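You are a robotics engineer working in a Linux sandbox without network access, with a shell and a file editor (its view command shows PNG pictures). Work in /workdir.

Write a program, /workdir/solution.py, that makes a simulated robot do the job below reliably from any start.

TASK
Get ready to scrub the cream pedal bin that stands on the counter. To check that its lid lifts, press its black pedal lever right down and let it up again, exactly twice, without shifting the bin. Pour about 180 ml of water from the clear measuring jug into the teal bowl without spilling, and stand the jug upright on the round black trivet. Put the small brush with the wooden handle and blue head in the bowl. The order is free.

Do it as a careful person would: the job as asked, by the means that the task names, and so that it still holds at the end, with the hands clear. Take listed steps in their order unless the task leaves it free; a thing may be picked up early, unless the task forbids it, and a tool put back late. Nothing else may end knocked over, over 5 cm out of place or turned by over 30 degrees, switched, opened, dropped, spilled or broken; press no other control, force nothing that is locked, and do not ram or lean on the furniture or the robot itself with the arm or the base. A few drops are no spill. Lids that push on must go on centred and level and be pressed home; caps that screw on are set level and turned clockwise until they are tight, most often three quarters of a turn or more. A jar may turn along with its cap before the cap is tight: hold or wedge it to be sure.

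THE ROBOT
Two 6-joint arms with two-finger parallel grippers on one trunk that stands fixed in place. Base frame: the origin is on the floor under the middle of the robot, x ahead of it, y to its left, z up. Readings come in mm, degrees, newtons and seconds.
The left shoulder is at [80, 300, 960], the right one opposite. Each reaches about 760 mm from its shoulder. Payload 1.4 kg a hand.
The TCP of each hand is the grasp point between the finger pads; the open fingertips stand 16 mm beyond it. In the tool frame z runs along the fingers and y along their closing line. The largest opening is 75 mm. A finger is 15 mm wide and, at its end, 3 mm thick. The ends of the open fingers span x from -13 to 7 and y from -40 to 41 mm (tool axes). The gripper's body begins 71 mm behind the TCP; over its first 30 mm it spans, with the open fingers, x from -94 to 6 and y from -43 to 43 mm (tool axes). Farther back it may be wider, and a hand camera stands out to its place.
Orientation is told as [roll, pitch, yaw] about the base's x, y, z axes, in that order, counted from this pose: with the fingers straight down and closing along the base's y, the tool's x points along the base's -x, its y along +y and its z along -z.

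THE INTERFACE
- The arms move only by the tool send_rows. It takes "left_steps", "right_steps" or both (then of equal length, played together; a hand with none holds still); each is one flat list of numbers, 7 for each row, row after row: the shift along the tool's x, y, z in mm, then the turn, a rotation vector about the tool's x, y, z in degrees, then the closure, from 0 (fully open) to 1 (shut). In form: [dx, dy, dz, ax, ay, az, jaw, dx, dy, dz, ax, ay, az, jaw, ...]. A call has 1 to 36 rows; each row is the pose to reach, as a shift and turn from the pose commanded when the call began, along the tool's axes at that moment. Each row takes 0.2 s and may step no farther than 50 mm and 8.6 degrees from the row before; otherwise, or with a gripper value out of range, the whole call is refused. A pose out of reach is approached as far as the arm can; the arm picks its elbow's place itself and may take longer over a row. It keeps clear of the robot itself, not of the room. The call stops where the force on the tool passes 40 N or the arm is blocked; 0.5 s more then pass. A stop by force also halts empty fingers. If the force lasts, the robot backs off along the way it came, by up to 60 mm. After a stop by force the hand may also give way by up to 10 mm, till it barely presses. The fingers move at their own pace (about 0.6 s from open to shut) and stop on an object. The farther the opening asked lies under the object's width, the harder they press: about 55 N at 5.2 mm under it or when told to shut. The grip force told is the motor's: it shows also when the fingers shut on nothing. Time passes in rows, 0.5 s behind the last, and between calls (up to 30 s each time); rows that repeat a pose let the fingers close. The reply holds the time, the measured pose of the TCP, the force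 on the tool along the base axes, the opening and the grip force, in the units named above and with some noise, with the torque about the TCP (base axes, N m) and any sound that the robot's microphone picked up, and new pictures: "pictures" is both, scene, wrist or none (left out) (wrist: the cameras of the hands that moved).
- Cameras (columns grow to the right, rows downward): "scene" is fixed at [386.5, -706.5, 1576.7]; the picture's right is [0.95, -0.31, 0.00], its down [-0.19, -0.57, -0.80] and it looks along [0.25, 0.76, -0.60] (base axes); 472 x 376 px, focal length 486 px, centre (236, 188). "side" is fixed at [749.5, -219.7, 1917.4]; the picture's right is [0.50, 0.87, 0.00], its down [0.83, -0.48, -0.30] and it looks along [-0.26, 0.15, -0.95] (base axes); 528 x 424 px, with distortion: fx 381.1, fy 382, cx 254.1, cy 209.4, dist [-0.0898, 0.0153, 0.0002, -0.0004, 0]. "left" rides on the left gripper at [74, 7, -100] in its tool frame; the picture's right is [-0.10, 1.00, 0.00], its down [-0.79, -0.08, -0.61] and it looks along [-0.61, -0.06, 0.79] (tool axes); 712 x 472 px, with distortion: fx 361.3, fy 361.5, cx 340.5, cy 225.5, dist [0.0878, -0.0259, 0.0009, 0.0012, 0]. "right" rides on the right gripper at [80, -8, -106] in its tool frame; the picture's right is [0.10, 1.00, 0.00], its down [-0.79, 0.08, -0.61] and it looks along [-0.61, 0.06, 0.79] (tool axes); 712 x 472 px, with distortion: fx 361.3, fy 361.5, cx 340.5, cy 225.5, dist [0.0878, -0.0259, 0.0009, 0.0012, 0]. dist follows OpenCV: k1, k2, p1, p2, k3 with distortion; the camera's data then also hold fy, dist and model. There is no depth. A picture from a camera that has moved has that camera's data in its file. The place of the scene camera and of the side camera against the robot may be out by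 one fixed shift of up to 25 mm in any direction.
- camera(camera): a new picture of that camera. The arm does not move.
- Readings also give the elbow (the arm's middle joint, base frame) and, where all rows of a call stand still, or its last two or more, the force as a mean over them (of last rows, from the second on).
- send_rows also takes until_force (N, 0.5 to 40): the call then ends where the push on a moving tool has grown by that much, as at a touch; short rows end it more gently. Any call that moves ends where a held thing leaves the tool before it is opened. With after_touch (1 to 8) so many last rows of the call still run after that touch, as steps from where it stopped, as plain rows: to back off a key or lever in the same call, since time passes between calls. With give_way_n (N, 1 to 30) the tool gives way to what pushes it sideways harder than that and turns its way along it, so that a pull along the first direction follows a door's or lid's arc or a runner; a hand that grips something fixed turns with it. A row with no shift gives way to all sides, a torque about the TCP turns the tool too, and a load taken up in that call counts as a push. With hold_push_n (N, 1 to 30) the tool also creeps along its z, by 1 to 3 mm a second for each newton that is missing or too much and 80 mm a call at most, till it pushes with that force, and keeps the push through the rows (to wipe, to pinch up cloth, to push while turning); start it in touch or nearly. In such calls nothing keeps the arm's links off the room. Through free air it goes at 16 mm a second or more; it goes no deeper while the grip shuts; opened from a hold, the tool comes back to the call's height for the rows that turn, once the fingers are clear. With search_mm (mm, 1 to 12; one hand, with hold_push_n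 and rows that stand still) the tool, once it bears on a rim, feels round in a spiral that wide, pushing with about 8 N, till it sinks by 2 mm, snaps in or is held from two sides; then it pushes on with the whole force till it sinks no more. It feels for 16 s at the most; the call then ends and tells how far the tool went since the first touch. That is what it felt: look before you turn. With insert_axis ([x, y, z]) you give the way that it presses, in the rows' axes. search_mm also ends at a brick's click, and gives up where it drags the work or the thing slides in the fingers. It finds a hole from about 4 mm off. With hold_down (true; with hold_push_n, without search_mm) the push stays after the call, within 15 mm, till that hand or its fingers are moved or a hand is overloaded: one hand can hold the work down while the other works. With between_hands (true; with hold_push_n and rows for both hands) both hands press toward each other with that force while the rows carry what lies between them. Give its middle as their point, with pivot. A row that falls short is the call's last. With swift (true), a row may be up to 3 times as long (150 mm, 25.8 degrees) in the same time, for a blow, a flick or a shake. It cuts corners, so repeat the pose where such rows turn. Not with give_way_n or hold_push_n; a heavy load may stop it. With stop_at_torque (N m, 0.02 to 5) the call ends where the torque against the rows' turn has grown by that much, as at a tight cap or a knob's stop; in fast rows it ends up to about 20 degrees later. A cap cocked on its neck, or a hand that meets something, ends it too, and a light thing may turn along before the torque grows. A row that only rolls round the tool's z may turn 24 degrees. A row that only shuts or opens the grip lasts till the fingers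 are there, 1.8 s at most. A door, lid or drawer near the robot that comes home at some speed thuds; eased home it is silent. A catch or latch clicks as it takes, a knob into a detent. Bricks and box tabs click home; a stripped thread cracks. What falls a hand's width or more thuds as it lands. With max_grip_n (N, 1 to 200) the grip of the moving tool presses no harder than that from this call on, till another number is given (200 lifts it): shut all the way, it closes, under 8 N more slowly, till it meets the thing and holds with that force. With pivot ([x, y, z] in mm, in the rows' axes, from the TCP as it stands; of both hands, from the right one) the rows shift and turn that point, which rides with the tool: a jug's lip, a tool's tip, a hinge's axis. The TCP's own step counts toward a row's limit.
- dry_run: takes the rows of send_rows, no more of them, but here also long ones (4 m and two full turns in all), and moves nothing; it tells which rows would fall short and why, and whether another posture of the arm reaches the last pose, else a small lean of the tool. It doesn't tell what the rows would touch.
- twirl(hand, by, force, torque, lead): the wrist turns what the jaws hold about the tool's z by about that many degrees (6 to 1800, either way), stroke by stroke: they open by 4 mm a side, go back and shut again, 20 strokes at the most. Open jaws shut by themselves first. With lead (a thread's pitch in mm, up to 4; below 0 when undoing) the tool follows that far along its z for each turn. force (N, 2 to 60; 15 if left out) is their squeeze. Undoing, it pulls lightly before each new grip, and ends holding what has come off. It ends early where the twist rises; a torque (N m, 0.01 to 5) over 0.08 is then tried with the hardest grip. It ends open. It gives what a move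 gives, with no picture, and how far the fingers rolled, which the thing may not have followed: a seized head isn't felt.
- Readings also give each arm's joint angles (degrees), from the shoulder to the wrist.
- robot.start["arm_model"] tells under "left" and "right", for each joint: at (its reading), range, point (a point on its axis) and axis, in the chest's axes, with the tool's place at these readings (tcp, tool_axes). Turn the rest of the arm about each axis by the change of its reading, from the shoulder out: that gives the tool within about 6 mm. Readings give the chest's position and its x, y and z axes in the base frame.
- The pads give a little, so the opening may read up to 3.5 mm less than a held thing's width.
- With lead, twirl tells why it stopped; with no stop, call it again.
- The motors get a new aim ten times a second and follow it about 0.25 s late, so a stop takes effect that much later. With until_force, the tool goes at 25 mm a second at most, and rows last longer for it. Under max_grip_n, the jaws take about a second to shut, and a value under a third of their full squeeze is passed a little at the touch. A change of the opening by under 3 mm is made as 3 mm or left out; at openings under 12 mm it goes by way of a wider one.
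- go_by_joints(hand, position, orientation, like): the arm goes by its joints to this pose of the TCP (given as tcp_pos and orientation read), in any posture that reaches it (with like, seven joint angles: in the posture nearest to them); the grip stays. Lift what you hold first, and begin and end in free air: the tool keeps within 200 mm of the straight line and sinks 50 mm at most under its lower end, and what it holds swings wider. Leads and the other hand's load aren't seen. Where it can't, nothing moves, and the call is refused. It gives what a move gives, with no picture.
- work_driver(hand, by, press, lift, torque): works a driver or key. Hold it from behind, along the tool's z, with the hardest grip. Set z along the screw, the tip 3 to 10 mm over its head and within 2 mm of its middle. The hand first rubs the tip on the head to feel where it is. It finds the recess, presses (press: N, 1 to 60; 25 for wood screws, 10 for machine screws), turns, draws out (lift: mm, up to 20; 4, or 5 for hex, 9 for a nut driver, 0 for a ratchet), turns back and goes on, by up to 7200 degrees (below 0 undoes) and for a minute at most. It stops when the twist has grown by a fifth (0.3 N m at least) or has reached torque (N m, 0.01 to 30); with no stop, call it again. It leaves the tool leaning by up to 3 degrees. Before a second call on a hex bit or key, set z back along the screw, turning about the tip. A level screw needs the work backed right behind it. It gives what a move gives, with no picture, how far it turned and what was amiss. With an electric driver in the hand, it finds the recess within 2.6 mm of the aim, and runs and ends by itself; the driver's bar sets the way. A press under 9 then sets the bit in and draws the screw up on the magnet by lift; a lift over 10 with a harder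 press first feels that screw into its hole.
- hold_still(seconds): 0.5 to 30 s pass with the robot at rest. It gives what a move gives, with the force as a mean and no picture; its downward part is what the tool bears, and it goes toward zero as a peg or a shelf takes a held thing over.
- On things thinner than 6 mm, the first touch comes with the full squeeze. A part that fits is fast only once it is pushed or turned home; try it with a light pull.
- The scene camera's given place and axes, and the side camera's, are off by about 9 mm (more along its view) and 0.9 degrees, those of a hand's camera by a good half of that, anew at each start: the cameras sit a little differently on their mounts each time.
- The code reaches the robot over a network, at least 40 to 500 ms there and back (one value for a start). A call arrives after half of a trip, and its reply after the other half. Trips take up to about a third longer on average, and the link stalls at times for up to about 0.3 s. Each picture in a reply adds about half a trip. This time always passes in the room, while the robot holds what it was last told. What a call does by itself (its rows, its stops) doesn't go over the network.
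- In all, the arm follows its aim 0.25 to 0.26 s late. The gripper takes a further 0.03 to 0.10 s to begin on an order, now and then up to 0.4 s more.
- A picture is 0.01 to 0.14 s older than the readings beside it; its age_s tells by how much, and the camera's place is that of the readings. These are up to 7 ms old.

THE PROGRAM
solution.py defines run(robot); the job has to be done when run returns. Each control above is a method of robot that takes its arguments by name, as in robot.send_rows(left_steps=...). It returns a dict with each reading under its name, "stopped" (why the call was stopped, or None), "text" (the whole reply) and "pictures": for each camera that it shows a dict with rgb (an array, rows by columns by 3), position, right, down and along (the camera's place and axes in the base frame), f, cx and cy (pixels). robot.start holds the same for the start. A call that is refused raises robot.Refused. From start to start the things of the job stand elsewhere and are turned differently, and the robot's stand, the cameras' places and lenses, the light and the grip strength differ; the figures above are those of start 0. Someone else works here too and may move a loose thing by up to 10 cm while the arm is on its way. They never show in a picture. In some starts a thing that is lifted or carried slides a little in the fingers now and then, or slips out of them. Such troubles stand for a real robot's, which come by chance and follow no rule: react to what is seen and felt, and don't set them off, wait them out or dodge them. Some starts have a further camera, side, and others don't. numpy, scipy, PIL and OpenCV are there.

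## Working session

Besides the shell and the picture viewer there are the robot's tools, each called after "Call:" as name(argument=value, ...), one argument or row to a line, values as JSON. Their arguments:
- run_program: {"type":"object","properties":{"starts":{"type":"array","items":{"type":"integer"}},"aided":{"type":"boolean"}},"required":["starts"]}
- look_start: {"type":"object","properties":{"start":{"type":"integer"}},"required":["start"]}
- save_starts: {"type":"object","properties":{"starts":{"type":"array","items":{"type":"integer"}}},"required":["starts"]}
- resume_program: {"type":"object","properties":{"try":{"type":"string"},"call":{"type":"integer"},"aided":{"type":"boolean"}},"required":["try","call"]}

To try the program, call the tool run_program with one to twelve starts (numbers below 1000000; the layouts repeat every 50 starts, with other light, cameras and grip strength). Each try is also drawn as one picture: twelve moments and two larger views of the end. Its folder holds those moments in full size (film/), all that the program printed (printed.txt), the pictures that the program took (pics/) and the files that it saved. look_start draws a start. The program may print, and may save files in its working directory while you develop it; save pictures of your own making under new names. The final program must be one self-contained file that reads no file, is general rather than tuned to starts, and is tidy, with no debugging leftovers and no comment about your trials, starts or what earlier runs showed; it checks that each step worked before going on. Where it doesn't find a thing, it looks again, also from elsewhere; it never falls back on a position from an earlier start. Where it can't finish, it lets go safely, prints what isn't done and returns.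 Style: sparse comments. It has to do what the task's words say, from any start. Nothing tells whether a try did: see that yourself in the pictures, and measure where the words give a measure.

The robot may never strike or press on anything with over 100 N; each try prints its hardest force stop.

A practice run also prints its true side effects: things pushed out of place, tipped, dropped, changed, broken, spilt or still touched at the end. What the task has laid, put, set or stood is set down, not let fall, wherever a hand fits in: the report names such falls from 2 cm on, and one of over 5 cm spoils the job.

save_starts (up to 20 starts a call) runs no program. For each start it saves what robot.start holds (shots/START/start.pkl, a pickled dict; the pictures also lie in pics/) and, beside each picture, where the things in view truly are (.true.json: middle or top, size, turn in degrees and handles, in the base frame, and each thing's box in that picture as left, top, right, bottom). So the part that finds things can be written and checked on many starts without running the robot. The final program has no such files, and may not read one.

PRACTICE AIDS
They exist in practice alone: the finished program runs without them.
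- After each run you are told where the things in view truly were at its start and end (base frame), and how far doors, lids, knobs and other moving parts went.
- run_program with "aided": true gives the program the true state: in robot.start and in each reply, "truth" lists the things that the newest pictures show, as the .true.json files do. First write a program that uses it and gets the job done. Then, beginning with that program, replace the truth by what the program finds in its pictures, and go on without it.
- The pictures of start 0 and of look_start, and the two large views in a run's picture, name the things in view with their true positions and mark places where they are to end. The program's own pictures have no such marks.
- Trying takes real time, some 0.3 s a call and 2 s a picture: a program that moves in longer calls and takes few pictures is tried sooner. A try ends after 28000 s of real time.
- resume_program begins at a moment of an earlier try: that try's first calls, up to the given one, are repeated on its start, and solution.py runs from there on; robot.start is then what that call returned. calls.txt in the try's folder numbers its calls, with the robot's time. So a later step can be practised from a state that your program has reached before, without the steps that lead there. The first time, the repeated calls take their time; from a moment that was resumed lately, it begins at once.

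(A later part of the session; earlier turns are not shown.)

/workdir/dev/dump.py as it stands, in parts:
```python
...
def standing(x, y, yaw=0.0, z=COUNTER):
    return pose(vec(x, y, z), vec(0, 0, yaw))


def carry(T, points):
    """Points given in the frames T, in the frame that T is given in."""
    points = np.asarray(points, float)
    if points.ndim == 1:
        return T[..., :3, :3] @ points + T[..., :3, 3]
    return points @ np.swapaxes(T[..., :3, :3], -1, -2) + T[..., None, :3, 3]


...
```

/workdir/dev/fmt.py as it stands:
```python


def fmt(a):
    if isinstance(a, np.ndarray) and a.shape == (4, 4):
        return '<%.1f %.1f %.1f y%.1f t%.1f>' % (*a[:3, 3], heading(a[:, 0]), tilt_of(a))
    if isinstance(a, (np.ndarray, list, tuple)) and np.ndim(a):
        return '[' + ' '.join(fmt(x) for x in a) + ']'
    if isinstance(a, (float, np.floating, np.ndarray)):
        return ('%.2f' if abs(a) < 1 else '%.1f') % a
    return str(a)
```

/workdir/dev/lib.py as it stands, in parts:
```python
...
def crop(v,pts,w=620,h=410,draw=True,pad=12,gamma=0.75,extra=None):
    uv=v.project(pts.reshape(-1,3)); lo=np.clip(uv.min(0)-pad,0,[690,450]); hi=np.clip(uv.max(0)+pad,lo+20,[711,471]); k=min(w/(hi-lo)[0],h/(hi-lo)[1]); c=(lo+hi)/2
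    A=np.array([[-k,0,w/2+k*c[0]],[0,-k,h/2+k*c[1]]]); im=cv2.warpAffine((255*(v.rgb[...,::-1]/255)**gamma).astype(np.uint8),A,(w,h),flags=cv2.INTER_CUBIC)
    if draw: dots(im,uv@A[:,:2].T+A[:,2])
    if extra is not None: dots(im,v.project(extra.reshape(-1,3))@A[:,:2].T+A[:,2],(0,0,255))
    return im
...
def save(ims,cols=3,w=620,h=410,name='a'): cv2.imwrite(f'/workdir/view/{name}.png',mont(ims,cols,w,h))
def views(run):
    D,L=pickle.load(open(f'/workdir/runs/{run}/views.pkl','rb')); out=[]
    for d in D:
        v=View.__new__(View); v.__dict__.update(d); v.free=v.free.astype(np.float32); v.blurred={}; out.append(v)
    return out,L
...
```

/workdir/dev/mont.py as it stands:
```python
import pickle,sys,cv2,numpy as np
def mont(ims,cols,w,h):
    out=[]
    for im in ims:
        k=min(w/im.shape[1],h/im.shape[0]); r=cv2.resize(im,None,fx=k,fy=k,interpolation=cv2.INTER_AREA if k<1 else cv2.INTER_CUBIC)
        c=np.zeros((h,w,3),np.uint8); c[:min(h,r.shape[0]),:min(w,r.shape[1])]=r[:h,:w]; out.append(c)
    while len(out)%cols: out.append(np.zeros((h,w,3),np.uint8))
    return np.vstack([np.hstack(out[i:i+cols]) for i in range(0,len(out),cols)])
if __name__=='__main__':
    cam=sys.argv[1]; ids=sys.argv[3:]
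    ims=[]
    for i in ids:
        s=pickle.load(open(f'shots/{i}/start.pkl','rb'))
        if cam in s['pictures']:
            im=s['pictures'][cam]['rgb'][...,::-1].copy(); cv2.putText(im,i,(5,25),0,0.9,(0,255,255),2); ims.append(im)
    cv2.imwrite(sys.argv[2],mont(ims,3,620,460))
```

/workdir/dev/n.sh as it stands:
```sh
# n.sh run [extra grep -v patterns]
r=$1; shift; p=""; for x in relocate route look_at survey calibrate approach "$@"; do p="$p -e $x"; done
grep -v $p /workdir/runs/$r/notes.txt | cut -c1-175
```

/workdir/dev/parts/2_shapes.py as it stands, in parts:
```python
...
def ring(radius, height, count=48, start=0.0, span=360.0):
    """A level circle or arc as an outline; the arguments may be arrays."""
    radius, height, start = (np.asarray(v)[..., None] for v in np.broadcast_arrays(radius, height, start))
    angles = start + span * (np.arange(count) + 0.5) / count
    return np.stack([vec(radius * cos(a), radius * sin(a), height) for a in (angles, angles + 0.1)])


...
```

```bash
cd /workdir; sh dev/n.sh 019_start5 bear "confirm bin" "confirm brush" | cut -c1-150; grep -h SOUND runs/019*/notes.txt | cut -c1-100
```

```text
/workdir/runs/019_start5/notes.txt:0/-1 STEP any of the job 
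/workdir/runs/019_start5/notes.txt:24/9 STEP pressing the pedal twice 
/workdir/runs/019_start5/notes.txt:28/11 find bin <721.6 245.5 915.7 y-0.4 t0.0> 0.46 [0.29 0.28 0.81 0.46] TRUE<720 250 1087 y-90 t0>
/workdir/runs/019_start5/notes.txt:43/13 STEP pouring 180 ml into the bowl 
/workdir/runs/019_start5/notes.txt:47/15 find bowl <630.9 26.5 916.1 y0.0 t0.0> 0.59 [0.40 0.46 0.68 0.82] TRUE<630 30 949 y-90 t0>
/workdir/runs/019_start5/notes.txt:51/17 find jug <737.2 -285.7 913.6 y-83.3 t0.0> 0.35 [0.30 0.15 0.55 0.19 0.05 0.86] TRUE<737 -283 915 y-83 t0>
/workdir/runs/019_start5/notes.txt:51/17 water jug 230.9 33.4 0.31 0.15 9.6 
/workdir/runs/019_start5/notes.txt:51/17 take_jug [-26.0 -118.3 19.4 -127.6] 
/workdir/runs/019_start5/notes.txt:65/19 gripped jug 9.7 <-93.5 -9.3 81.2 y-87.5 t111.9> TRUE<737 -283 916 y-83 t1>
/workdir/runs/019_start5/notes.txt:68/20 hold jug <733.4 -283.0 945.8 y-83.8 t2.7> 0.35 False [1.4 0.00 1.1] -2.5 9.7 TRUE<726 -283 945 y-83 t2>
/workdir/runs/019_start5/notes.txt:68/20 pour <-0.0 -0.0 0.0 y-40.0 t0.0> 36.8 
/workdir/runs/019_start5/notes.txt:74/22 hold jug <509.2 139.4 956.1 y-39.8 t6.2> 0.36 True [6.1 0.00 5.9] -5.7 9.7 TRUE<495 133 956 y-38 t0>
/workdir/runs/019_start5/notes.txt:82/24 hold jug <491.7 133.9 998.5 y-37.2 t42.6> 0.35 True [0.01 0.00 -1.8] -1.3 9.7 TRUE<519 114 1059 y143 t42>
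/workdir/runs/019_start5/notes.txt:85/24 tilt jug <504.3 130.0 1030.4 y-41.5 t73.2> <504.4 130.3 1031.4 y-40.0 t73.3> 132.2 98.7 TRUE<550 92 1064 y146
/workdir/runs/019_start5/notes.txt:86/25 tilt jug TRUE<550 92 1064 y146 t73>
/workdir/runs/019_start5/notes.txt:89/26 water bowl 304.2 38.9 0.08 0.02 0.54 
/workdir/runs/019_start5/notes.txt:89/26 poured 132.2 
/workdir/runs/019_start5/notes.txt:89/26 TROUBLE no water shows in the bowl 
/workdir/runs/019_start5/notes.txt:92/26 STEP pouring 180 ml into the bowl 
/workdir/runs/019_start5/notes.txt:95/28 find bowl <634.0 21.6 913.2 y-0.0 t0.0> 0.53 [0.41 0.43 0.44 0.82] TRUE<630 30 949 y-90 t0>
/workdir/runs/019_start5/notes.txt:95/28 water bowl 193.0 30.3 0.16 0.04 0.94 
/workdir/runs/019_start5/notes.txt:95/28 poured 132.2 
/workdir/runs/019_start5/notes.txt:95/28 pour <-0.0 -0.0 0.0 y-40.0 t0.0> 38.7 
/workdir/runs/019_start5/notes.txt:99/30 hold jug <506.4 131.6 942.6 y-37.5 t0.4> 0.34 False [2.1 0.00 -1.9] -2.2 9.5 TRUE<501 133 940 y-37 t3>
/workdir/runs/019_start5/notes.txt:106/32 hold jug <498.8 143.2 987.5 y-36.7 t42.2> 0.36 False [1.9 0.00 -0.94] -2.3 9.5 TRUE<521 118 1049 y143 t42>
/workdir/runs/019_start5/notes.txt:109/32 tilt jug <503.3 132.6 1053.6 y-40.6 t82.4> <502.9 133.0 1053.9 y-40.0 t82.7> 129.8 18.9 TRUE<553 91 1076 y15
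/workdir/runs/019_start5/notes.txt:110/33 tilt jug TRUE<553 91 1076 y157 t82>
/workdir/runs/019_start5/notes.txt:113/34 water bowl 206.4 31.4 0.09 0.07 0.54 
/workdir/runs/019_start5/notes.txt:113/34 poured 129.8 
/workdir/runs/019_start5/notes.txt:113/34 TROUBLE no water shows in the bowl 
/workdir/runs/019_start5/notes.txt:116/34 STEP pouring 180 ml into the bowl 
/workdir/runs/019_start5/notes.txt:118/36 find bowl <632.5 24.7 914.5 y0.0 t0.0> 0.54 [0.40 0.50 0.43 0.84] TRUE<630 30 949 y-90 t0>
/workdir/runs/019_start5/notes.txt:118/36 water bowl 193.0 30.3 0.12 0.06 0.99 
/workdir/runs/019_start5/notes.txt:118/36 poured 129.8 
/workdir/runs/019_start5/notes.txt:118/36 pour <-0.0 -0.0 0.0 y-40.0 t0.0> 37.2 
/workdir/runs/019_start5/notes.txt:121/38 hold jug <507.2 135.9 952.5 y-37.0 t0.6> 0.36 False [1.8 0.00 -2.1] -2.1 9.3 TRUE<503 134 950 y-38 t2>
/workdir/runs/019_start5/notes.txt:124/40 hold jug <496.2 144.2 989.6 y-37.2 t42.3> 0.35 False [0.60 0.00 -0.63] -1.8 9.3 TRUE<519 119 1051 y143 t42>
/workdir/runs/019_start5/notes.txt:127/40 tilt jug <513.9 122.6 1073.1 y-17.1 t89.8> <514.3 123.0 1072.4 y140.0 t90.3> 68.7 0.23 TRUE<566 80 1087 y-14
/workdir/runs/019_start5/notes.txt:128/41 tilt jug TRUE<566 80 1087 y-140 t89>
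/workdir/runs/019_start5/notes.txt:131/42 water bowl 230.7 33.4 0.09 0.06 0.54 
/workdir/runs/019_start5/notes.txt:131/42 poured 68.7 
/workdir/runs/019_start5/notes.txt:131/42 TROUBLE no water shows in the bowl 
/workdir/runs/019_start5/notes.txt:134/42 STEP pouring 180 ml into the bowl 
/workdir/runs/019_start5/notes.txt:138/44 find bowl <633.6 23.5 913.9 y-0.0 t0.0> 0.49 [0.38 0.42 0.33 0.82] TRUE<630 30 949 y-90 t0>
/workdir/runs/019_start5/notes.txt:138/44 water bowl 234.4 33.7 0.12 0.06 1.0 
/workdir/runs/019_start5/notes.txt:138/44 poured 68.7 
/workdir/runs/019_start5/notes.txt:138/44 pour <-0.0 -0.0 0.0 y-40.0 t0.0> 37.5 
/workdir/runs/019_start5/notes.txt:142/46 hold jug <508.5 140.0 950.8 y-39.8 t2.3> 0.33 True [0.02 0.00 4.9] -3.6 9.3 TRUE<503 134 950 y-37 t2>
/workdir/runs/019_start5/notes.txt:148/48 hold jug <498.3 143.2 986.7 y-39.9 t40.5> 0.35 True [5.0 0.00 8.9] -6.5 9.3 TRUE<518 112 1053 y143 t41>
/workdir/runs/019_start5/notes.txt:151/48 tilt jug <515.4 123.8 1074.6 y53.8 t90.0> <514.3 122.9 1072.2 y140.0 t90.3> 50.2 0.00 TRUE<569 69 1088 y-132
/workdir/runs/019_start5/notes.txt:152/49 tilt jug TRUE<569 69 1088 y-132 t90>
/workdir/runs/019_start5/notes.txt:155/50 water bowl 197.9 30.7 0.14 0.06 0.54 
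/workdir/runs/019_start5/notes.txt:155/50 poured 50.2 
/workdir/runs/019_start5/notes.txt:155/50 TROUBLE no water shows in the bowl 
/workdir/runs/019_start5/notes.txt:158/50 STEP standing the jug on the trivet 
/workdir/runs/019_start5/notes.txt:158/50 stand <0.0 0.0 933.0 y-30.0 t0.0> 49.7 
/workdir/runs/019_start5/notes.txt:160/51 hold jug <554.2 -201.4 974.1 y-28.2 t4.7> 0.36 True [0.77 0.00 -0.64] -2.0 9.3 TRUE<556 -198 974 y-28 t7>
/workdir/runs/019_start5/notes.txt:166/53 find trivet <560.1 -193.9 914.9 y90.9 t0.0> 0.40 [0.90 -0.23 0.63 0.72 -0.01] TRUE<560 -190 924 y-90 t0>
/workdir/runs/019_start5/notes.txt:167/54 hold jug <560.3 -188.0 967.2 y-27.8 t0.9> 0.35 False [1.6 0.00 -0.54] -2.6 9.3 TRUE<559 -189 967 y-27 t2>
/workdir/runs/019_start5/notes.txt:170/54 put jug <560.1 -193.9 933.0 y-30.0 t0.0> <561.0 -193.0 934.8 y-29.9 t0.6> TRUE<560 -191 935 y-27 t2>
/workdir/runs/019_start5/notes.txt:178/57 find jug <559.8 -194.5 933.8 y-27.1 t0.0> 0.32 [0.27 0.10 0.32 0.22 0.00 0.98] TRUE<560 -192 933 y-27 t0>
/workdir/runs/019_start5/notes.txt:178/57 water jug 794.2 99.1 0.17 0.14 2.1 
/workdir/runs/019_start5/notes.txt:178/57 left in jug None 0.00 
/workdir/runs/019_start5/notes.txt:178/57 STEP putting the brush in the bowl 
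/workdir/runs/019_start5/notes.txt:182/59 find bowl <631.3 26.2 915.5 y-0.0 t0.0> 0.62 [0.45 0.49 0.70 0.84] TRUE<630 30 949 y-90 t0>
/workdir/runs/019_start5/notes.txt:182/59 water bowl 222.2 32.7 0.57 0.19 1.1 
/workdir/runs/019_start5/notes.txt:182/59 final level 222.2 
/workdir/runs/019_start5/notes.txt:186/61 find brush <623.8 -50.9 914.6 y-0.4 t0.0> 0.69 [0.74 0.89 0.58 0.54] TRUE<624 -48 916 y0 t0>
/workdir/runs/019_start5/notes.txt:186/61 take_brush left 42.1 [-135.0 0.00 55.0] 
/workdir/runs/019_start5/notes.txt:199/63 gripped brush 16.1 <-144.2 0.2 15.5 y-179.6 t124.7> TRUE<624 -48 916 y0 t0>
/workdir/runs/019_start5/notes.txt:200/63 lift 14.0 
/workdir/runs/019_start5/notes.txt:201/64 hold brush <625.7 -85.9 989.8 y-13.8 t1.0> 0.44 True [-3.9 0.00 5.4] 0.01 16.1 TRUE<619 -83 989 y-14 t1>
/workdir/runs/019_start5/notes.txt:201/64 lay -30 50.3 
/workdir/runs/019_start5/notes.txt:204/65 hold brush <653.2 18.2 1005.9 y-28.5 t0.9> 0.42 False [-4.7 0.00 8.5] 0.51 16.1 TRUE<643 24 1008 y-29 t1>
/workdir/runs/019_start5/notes.txt:208/66 put brush <651.6 14.9 947.9 y-30.0 t19.3> <652.4 14.3 947.4 y-30.0 t18.9> TRUE<650 22 948 y-29 t19>
/workdir/runs/019_start5/notes.txt:216/69 in bowl brush <647.2 20.9 940.5 y-29.3 t23.7> 0.56 [0.54 0.85 0.42 0.44] [35.7 -16.9 14.1] TRUE<648 23 940 y
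/workdir/runs/019_start5/notes.txt:216/69 STEP clearing the hands 
/workdir/runs/019_start5/notes.txt:218/69 cpu 72 time 516.3 grep: bin: No such file or directory
grep: brush: No such file or directory
```

```bash
cd /workdir; cat > dev/n.sh <<'E'
# n.sh run [extra grep -v patterns]
r=$1; shift; p="relocate|route|look_at|survey|calibrate|approach"; for x in "$@"; do p="$p|$x"; done
grep -vE "$p" /workdir/runs/$r/notes.txt | cut -c1-160
E
sh dev/n.sh 019_start26 bear bin brush STEP | sed -n '1,32p'; grep -e look_at runs/019_start5/notes.txt | sed -n '5,12p'; cd dev; cat > t27.py <<'E'
from lib import *
V,L=views('019_start5'); ims=[]
for i in (26,27,28,34,36,44):
    ims.append(crop(V[i],carry(standing(631,26),ring(110,66)[0]),draw=False,gamma=1,pad=30,w=500,h=330))
save(ims,3,500,330)
for k in range(33,44): print(k,[(x['name'],x.get('now')) for x in L[k][2].get('truth') or [] if 'pedal' in x['name']],L[k][2].get('sound'), L[k][2]['text'][-150:].replace('\n',' ') if k==38 else '')
E
python t27.py; ls ../runs/019_start5/film
```

```text
50/15 find bowl <619.7 125.2 915.4 y0.0 t0.0> 0.62 [0.42 0.48 0.74 0.86] TRUE<630 130 949 y-90 t0>
54/17 find jug <716.9 -54.8 914.8 y88.3 t0.0> 0.45 [0.31 0.21 0.51 0.19 0.02 1.4] TRUE<730 -48 915 y90 t0>
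54/17 water jug 298.4 41.9 0.31 0.15 12.1 
54/17 take_jug [-121.9 -26.0 -127.6 17.2] 
58/18 confirm jug <721.2 -56.4 914.7 y89.5 t0.0> 0.34 6.5 [0.22 0.11 0.00 0.26 0.03 1.4] TRUE<730 -48 915 y90 t0>
61/19 confirm jug <721.0 -57.3 913.1 y87.9 t0.0> 0.40 3.3 [0.33 0.19 0.32 0.28 -0.01 1.3] TRUE<730 -48 915 y90 t0>
66/19 gripped jug 9.7 <-95.6 8.9 78.4 y87.6 t112.4> TRUE<730 -48 916 y90 t1>
69/20 hold jug <707.2 -63.8 945.5 y91.6 t1.6> 0.28 False [-0.51 0.00 1.0] 0.64 9.4 TRUE<717 -56 944 y90 t2>
69/20 pour <-17.4 -13.4 0.0 y110.0 t0.0> 28.2 
71/21 confirm bowl <621.8 123.1 913.4 y-0.0 t0.0> 0.62 3.6 [0.49 0.47 0.69 0.85] TRUE<630 130 949 y-90 t0>
73/21 STOPPED stopped in row 2 (right hand): the arm was blocked; the commanded pose is now the measured one 
74/21 TROUBLE stopped in row 2 (right hand): the arm was blocked; the commanded pose is now the measured one 
80/23 find bowl <620.1 125.0 914.9 y-0.0 t0.0> 0.62 [0.43 0.48 0.72 0.85] TRUE<630 130 949 y-90 t0>
80/23 pour <-17.5 -13.4 0.0 y110.0 t0.0> 28.4 
82/24 confirm bowl <622.3 123.3 913.0 y-0.0 t0.0> 0.62 3.4 [0.47 0.48 0.69 0.85] TRUE<630 130 949 y-90 t0>
83/24 STOPPED stopped in row 8 (right hand): the arm was blocked; the commanded pose is now the measured one 
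84/24 TROUBLE stopped in row 8 (right hand): the arm was blocked; the commanded pose is now the measured one 
90/26 find bowl <620.1 124.9 915.0 y-0.0 t0.0> 0.62 [0.43 0.47 0.71 0.85] TRUE<630 130 949 y-90 t0>
90/26 pour <-9.5 -7.3 0.0 y110.0 t0.0> 11.7 
92/27 confirm bowl <622.7 123.4 912.9 y-0.0 t0.0> 0.64 3.7 [0.48 0.49 0.71 0.86] TRUE<630 130 949 y-90 t0>
94/28 hold jug <676.6 -39.6 953.0 y107.7 t10.2> 0.26 True [7.8 0.00 -4.6] -10.4 9.7 TRUE<675 -40 955 y110 t1>
94/28 TROUBLE the right arm cannot reach far enough 
100/30 find bowl <620.3 125.0 914.8 y-0.0 t0.0> 0.62 [0.44 0.48 0.71 0.85] TRUE<630 130 949 y-90 t0>
100/30 pour <-0.0 -0.0 0.0 y-180.0 t0.0> -36.0 
100/30 TROUBLE the bowl is out of reach 
102/30 stand <0.0 0.0 933.0 y110.0 t0.0> 50.0 
104/31 hold jug <524.5 -172.5 966.6 y111.1 t10.7> 0.29 True [-1.5 0.00 -0.24] -0.70 9.7 TRUE<553 -179 1034 y-69 t11>
111/33 find trivet <532.1 -173.4 915.4 y89.6 t0.0> 0.39 [0.76 -0.12 0.58 0.59 0.14] TRUE<544 -167 924 y-90 t0>
112/34 hold jug <534.4 -170.1 967.1 y110.2 t1.3> 0.29 False [-2.1 0.00 -0.70] -1.7 9.7 TRUE<542 -167 962 y111 t1>
115/34 put jug <532.1 -173.4 933.0 y110.0 t0.0> <531.6 -172.9 934.6 y110.1 t0.5> TRUE<541 -172 934 y111 t1>
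123/37 find jug <529.7 -175.5 933.5 y111.1 t0.0> 0.34 [0.30 0.22 0.51 0.15 0.03 0.81] TRUE<541 -172 933 y111 t0>
123/37 water jug 309.0 43.2 0.29 0.12 2.1 
47/15 look_at jug right 0.92 -10.0 21.0 1.1 17.0 
49/16 look_at jug right 0.92 20.0 21.0 1.1 6.0 
68/20 look_at bowl left 1.0 -60.0 14.0 1.7 17.0 
80/22 look_at bowl left 0.43 -60.0 14.0 1.7 17.0 
92/26 look_at bowl left 0.50 -60.0 14.0 2.1 -6.0 
94/27 look_at bowl left 0.50 -60.0 14.0 2.1 -6.0 
95/28 look_at bowl left 0.14 -50.0 21.0 2.1 6.0 
103/30 look_at bowl left 0.43 -60.0 14.0 1.7 6.0 
33 [('pedal', -0.0), ('pedal bin', None), ('pedal bin lid', -0.0)] None 
34 [('pedal', -0.0), ('pedal bin', None), ('pedal bin lid', -0.0)] None 
35 [('pedal', 0.0), ('pedal bin', None), ('pedal bin lid', -0.0)] None 
36 [('pedal', 6.5), ('pedal bin', None)] None 
37 [('pedal', -0.0), ('pedal bin', None), ('pedal bin lid', -0.0)] None 
38 [('pedal', -0.0), ('pedal bin', None), ('pedal bin lid', -0.0)] None llow a turn about the tool's z of: [120.0, -110.0] chest position: [-0.1, -0.1, 960.0] chest axes: [[1.0, 0.0, 0.0], [0.0, 1.0, 0.0], [0.0, 0.0, 1.0]]
39 [('pedal', 0.0), ('pedal bin', None), ('pedal bin lid', -0.0)] None 
40 [('pedal', 6.5), ('pedal bin', None)] None 
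41 [('pedal', -0.0), ('pedal bin', None), ('pedal bin lid', -0.0)] None 
42 [('pedal', -0.0), ('pedal bin', None), ('pedal bin lid', -0.0)] None 
43 [('pedal', -0.0), ('pedal bin', None), ('pedal bin lid', -0.0)] None 
00_0s.png
01_29s.png
02_70s.png
03_96s.png
04_123s.png
05_154s.png
06_186s.png
07_237s.png
08_287s.png
09_361s.png
10_425s.png
11_516s.png
```

View /workdir/view/a.png

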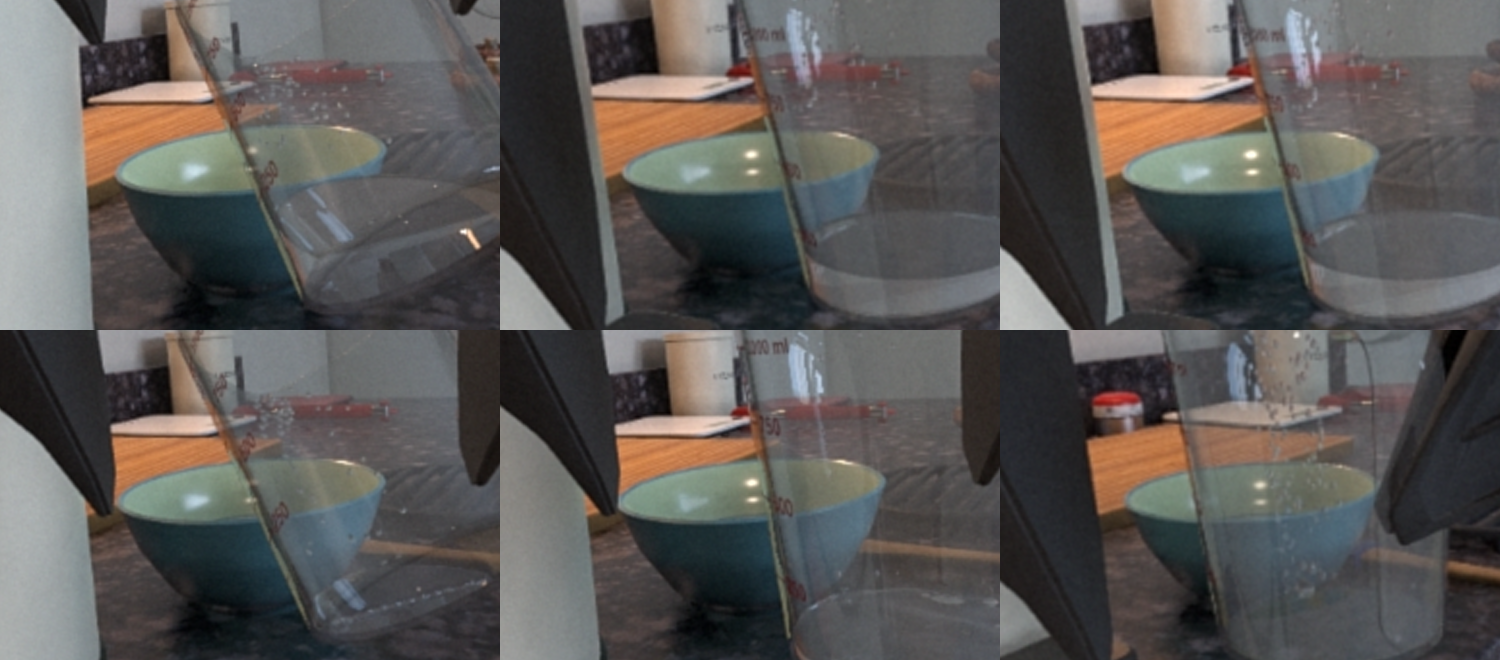

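```bash
cd /workdir/dev; cat lg.py; python lg.py 019_start26 66 86 | cut -c1-200; python - <<'E'
from lib import *
V,L=views('019_start26')
print(L[72][2]['text'])
E
```

```text
from lib import *
V,L=views(sys.argv[1]); a,b=map(int,sys.argv[2:4])
for i in range(a-1,b):
    n,k,r=L[i]
    if 'aim' in k:
        h=k['hand']; print(i+1,h[0],'t%.0f'%r['t'],'aim',fmt(k['aim']),'lag',fmt(k['aim']-k['q']),'trim',fmt(k['trim']),'d',fmt((forward(k['base'],k['q'])-forward(k['base'],k['aim']))[:3,3]),r['stopped'] or '')
    else: print(i+1,n,k,*[(x['name'],x['centre']) for x in r.get('truth',[]) if x['name'] in sys.argv[4:]])
66 r t166 aim [16.9 45.9 47.9 19.4 -17.7 7.4] lag [0.05 -0.28 0.20 -0.29 -0.07 -1.00] trim [-0.04 0.34 -0.27 0.13 -0.16 -0.05] d [0.16 0.44 -2.6] 
67 r t169 aim [16.9 45.7 45.8 21.6 -17.7 7.4] lag [0.12 -0.33 0.58 -0.57 0.03 -0.55] trim [-0.04 0.31 -0.25 0.12 -0.15 -0.05] d [0.65 -0.93 -1.2] 
68 r t171 aim [16.8 41.3 46.7 25.2 -17.6 7.4] lag [0.14 -0.94 0.20 0.30 -0.01 -0.57] trim [-0.03 0.26 -0.21 0.10 -0.12 -0.04] d [2.6 -0.39 -7.6] 
69 camera {'camera': 'right'}
70 l t176 aim [-4.3 0.25 59.5 81.8 -16.7 19.8] lag [0.11 -0.10 -0.09 0.25 -0.30 0.09] trim [0.00 0.00 -0.00 -0.00 0.00 -0.00] d [1.1 0.03 -0.72] 
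71 camera {'camera': 'left'}
72 r t178 aim [16.8 41.3 46.7 25.2 -17.6 7.4] lag [0.03 -0.47 0.14 -0.21 0.21 0.22] trim [-0.03 -0.50 -0.19 0.48 -0.12 -0.29] d [0.51 -0.99 -4.7] 
73 send_rows {}
74 r t181 aim [16.7 42.1 47.3 29.2 -17.9 6.1] lag [0.06 0.12 -0.02 0.15 -0.06 -0.09] trim [0.00 0.00 0.00 0.00 0.00 0.00] d [0.37 -0.37 1.5] 
75 l t182 aim [-4.3 0.25 59.5 81.8 -16.7 19.8] lag [0.24 -0.34 -0.08 0.47 -0.48 0.10] trim [0.00 0.00 -0.00 -0.00 0.00 -0.00] d [2.7 -0.38 -1.7] 
76 r t184 aim [16.7 42.1 47.3 29.2 -17.9 6.1] lag [0.06 0.12 0.02 0.11 -0.06 -0.09] trim [0.00 0.00 0.00 0.00 0.00 0.00] d [0.37 -0.36 1.7] 
77 l t186 aim [-17.0 20.6 53.0 65.0 -2.0 2.3] lag [0.07 -0.87 0.76 -0.34 -0.20 -0.14] trim [0.00 0.00 -0.00 -0.00 0.00 -0.00] d [2.2 -0.57 -2.9] 
78 camera {'camera': 'left'}
79 l t190 aim [-35.2 33.4 38.1 75.7 37.9 -43.6] lag [-0.27 -0.72 0.71 0.43 0.14 -0.26] trim [0.00 0.00 -0.00 -0.00 0.00 -0.00] d [4.4 -0.49 -1.3] 
80 camera {'camera': 'left'}
81 l t195 aim [-4.3 0.28 59.6 81.7 -16.6 19.8] lag [0.16 -0.69 0.49 0.65 -0.66 0.23] trim [0.00 0.00 -0.00 -0.00 0.00 -0.00] d [5.4 0.31 -0.16] 
82 camera {'camera': 'left'}
83 send_rows {}
84 r t200 aim [13.7 38.5 54.8 24.9 2.4 -0.26] lag [0.02 0.00 0.16 -0.05 -0.02 -0.05] trim [0.00 0.00 0.00 0.00 0.00 0.00] d [0.34 0.01 1.1] 
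85 l t202 aim [-4.3 0.28 59.6 81.7 -16.6 19.8] lag [0.28 -0.86 0.63 0.63 -0.77 0.29] trim [0.00 0.00 -0.00 -0.00 0.00 -0.00] d [5.9 -0.23 -0.42] 
86 r t203 aim [13.7 38.5 54.8 24.9 2.4 -0.26] lag [0.07 0.01 0.09 0.21 -0.06 -0.00] trim [0.00 0.00 0.00 0.00 0.00 0.00] d [0.90 -0.37 1.5] 
t: 179.8
left_tcp_pos: [418.3, 243.5, 1140.2]
left_orientation: [1.1, -42.5, -30.0]
left_ft_force: [-0.1, -0.7, 0.1]
left_torque: [-0.02, -0.01, 0.05]
left_width: 75.0
left_gripper_force: 0.0
left_joint angles: [3.8, 0.4, 0.0, 73.5, 66.2, 73.7, -19.8]
left_elbow: [82.1, 299.1, 1223.8]
right_tcp_pos: [690.6, -152.7, 1031.8]
right_orientation: [5.2, -68.6, -9.3]
right_ft_force: [-2.2, -1.7, -2.2]
right_torque: [-0.11, 0.03, 0.08]
right_width: 9.7
right_gripper_force: 57.6
right_joint angles: [17.5, 41.5, 0.0, 61.3, 9.8, 109.7, 10.1]
right_elbow: [246.2, -241.0, 1158.0]
right joints allow a turn about the tool's z of: [100.0, -130.0]
chest position: [-0.3, -0.1, 960.0]
chest axes: [[1.0, 0.0, 0.0], [0.0, 1.0, 0.0], [0.0, 0.0, 1.0]]
stops so far: 1
stopped in row 2 (right hand): the arm was blocked; the commanded pose is now the measured one
```

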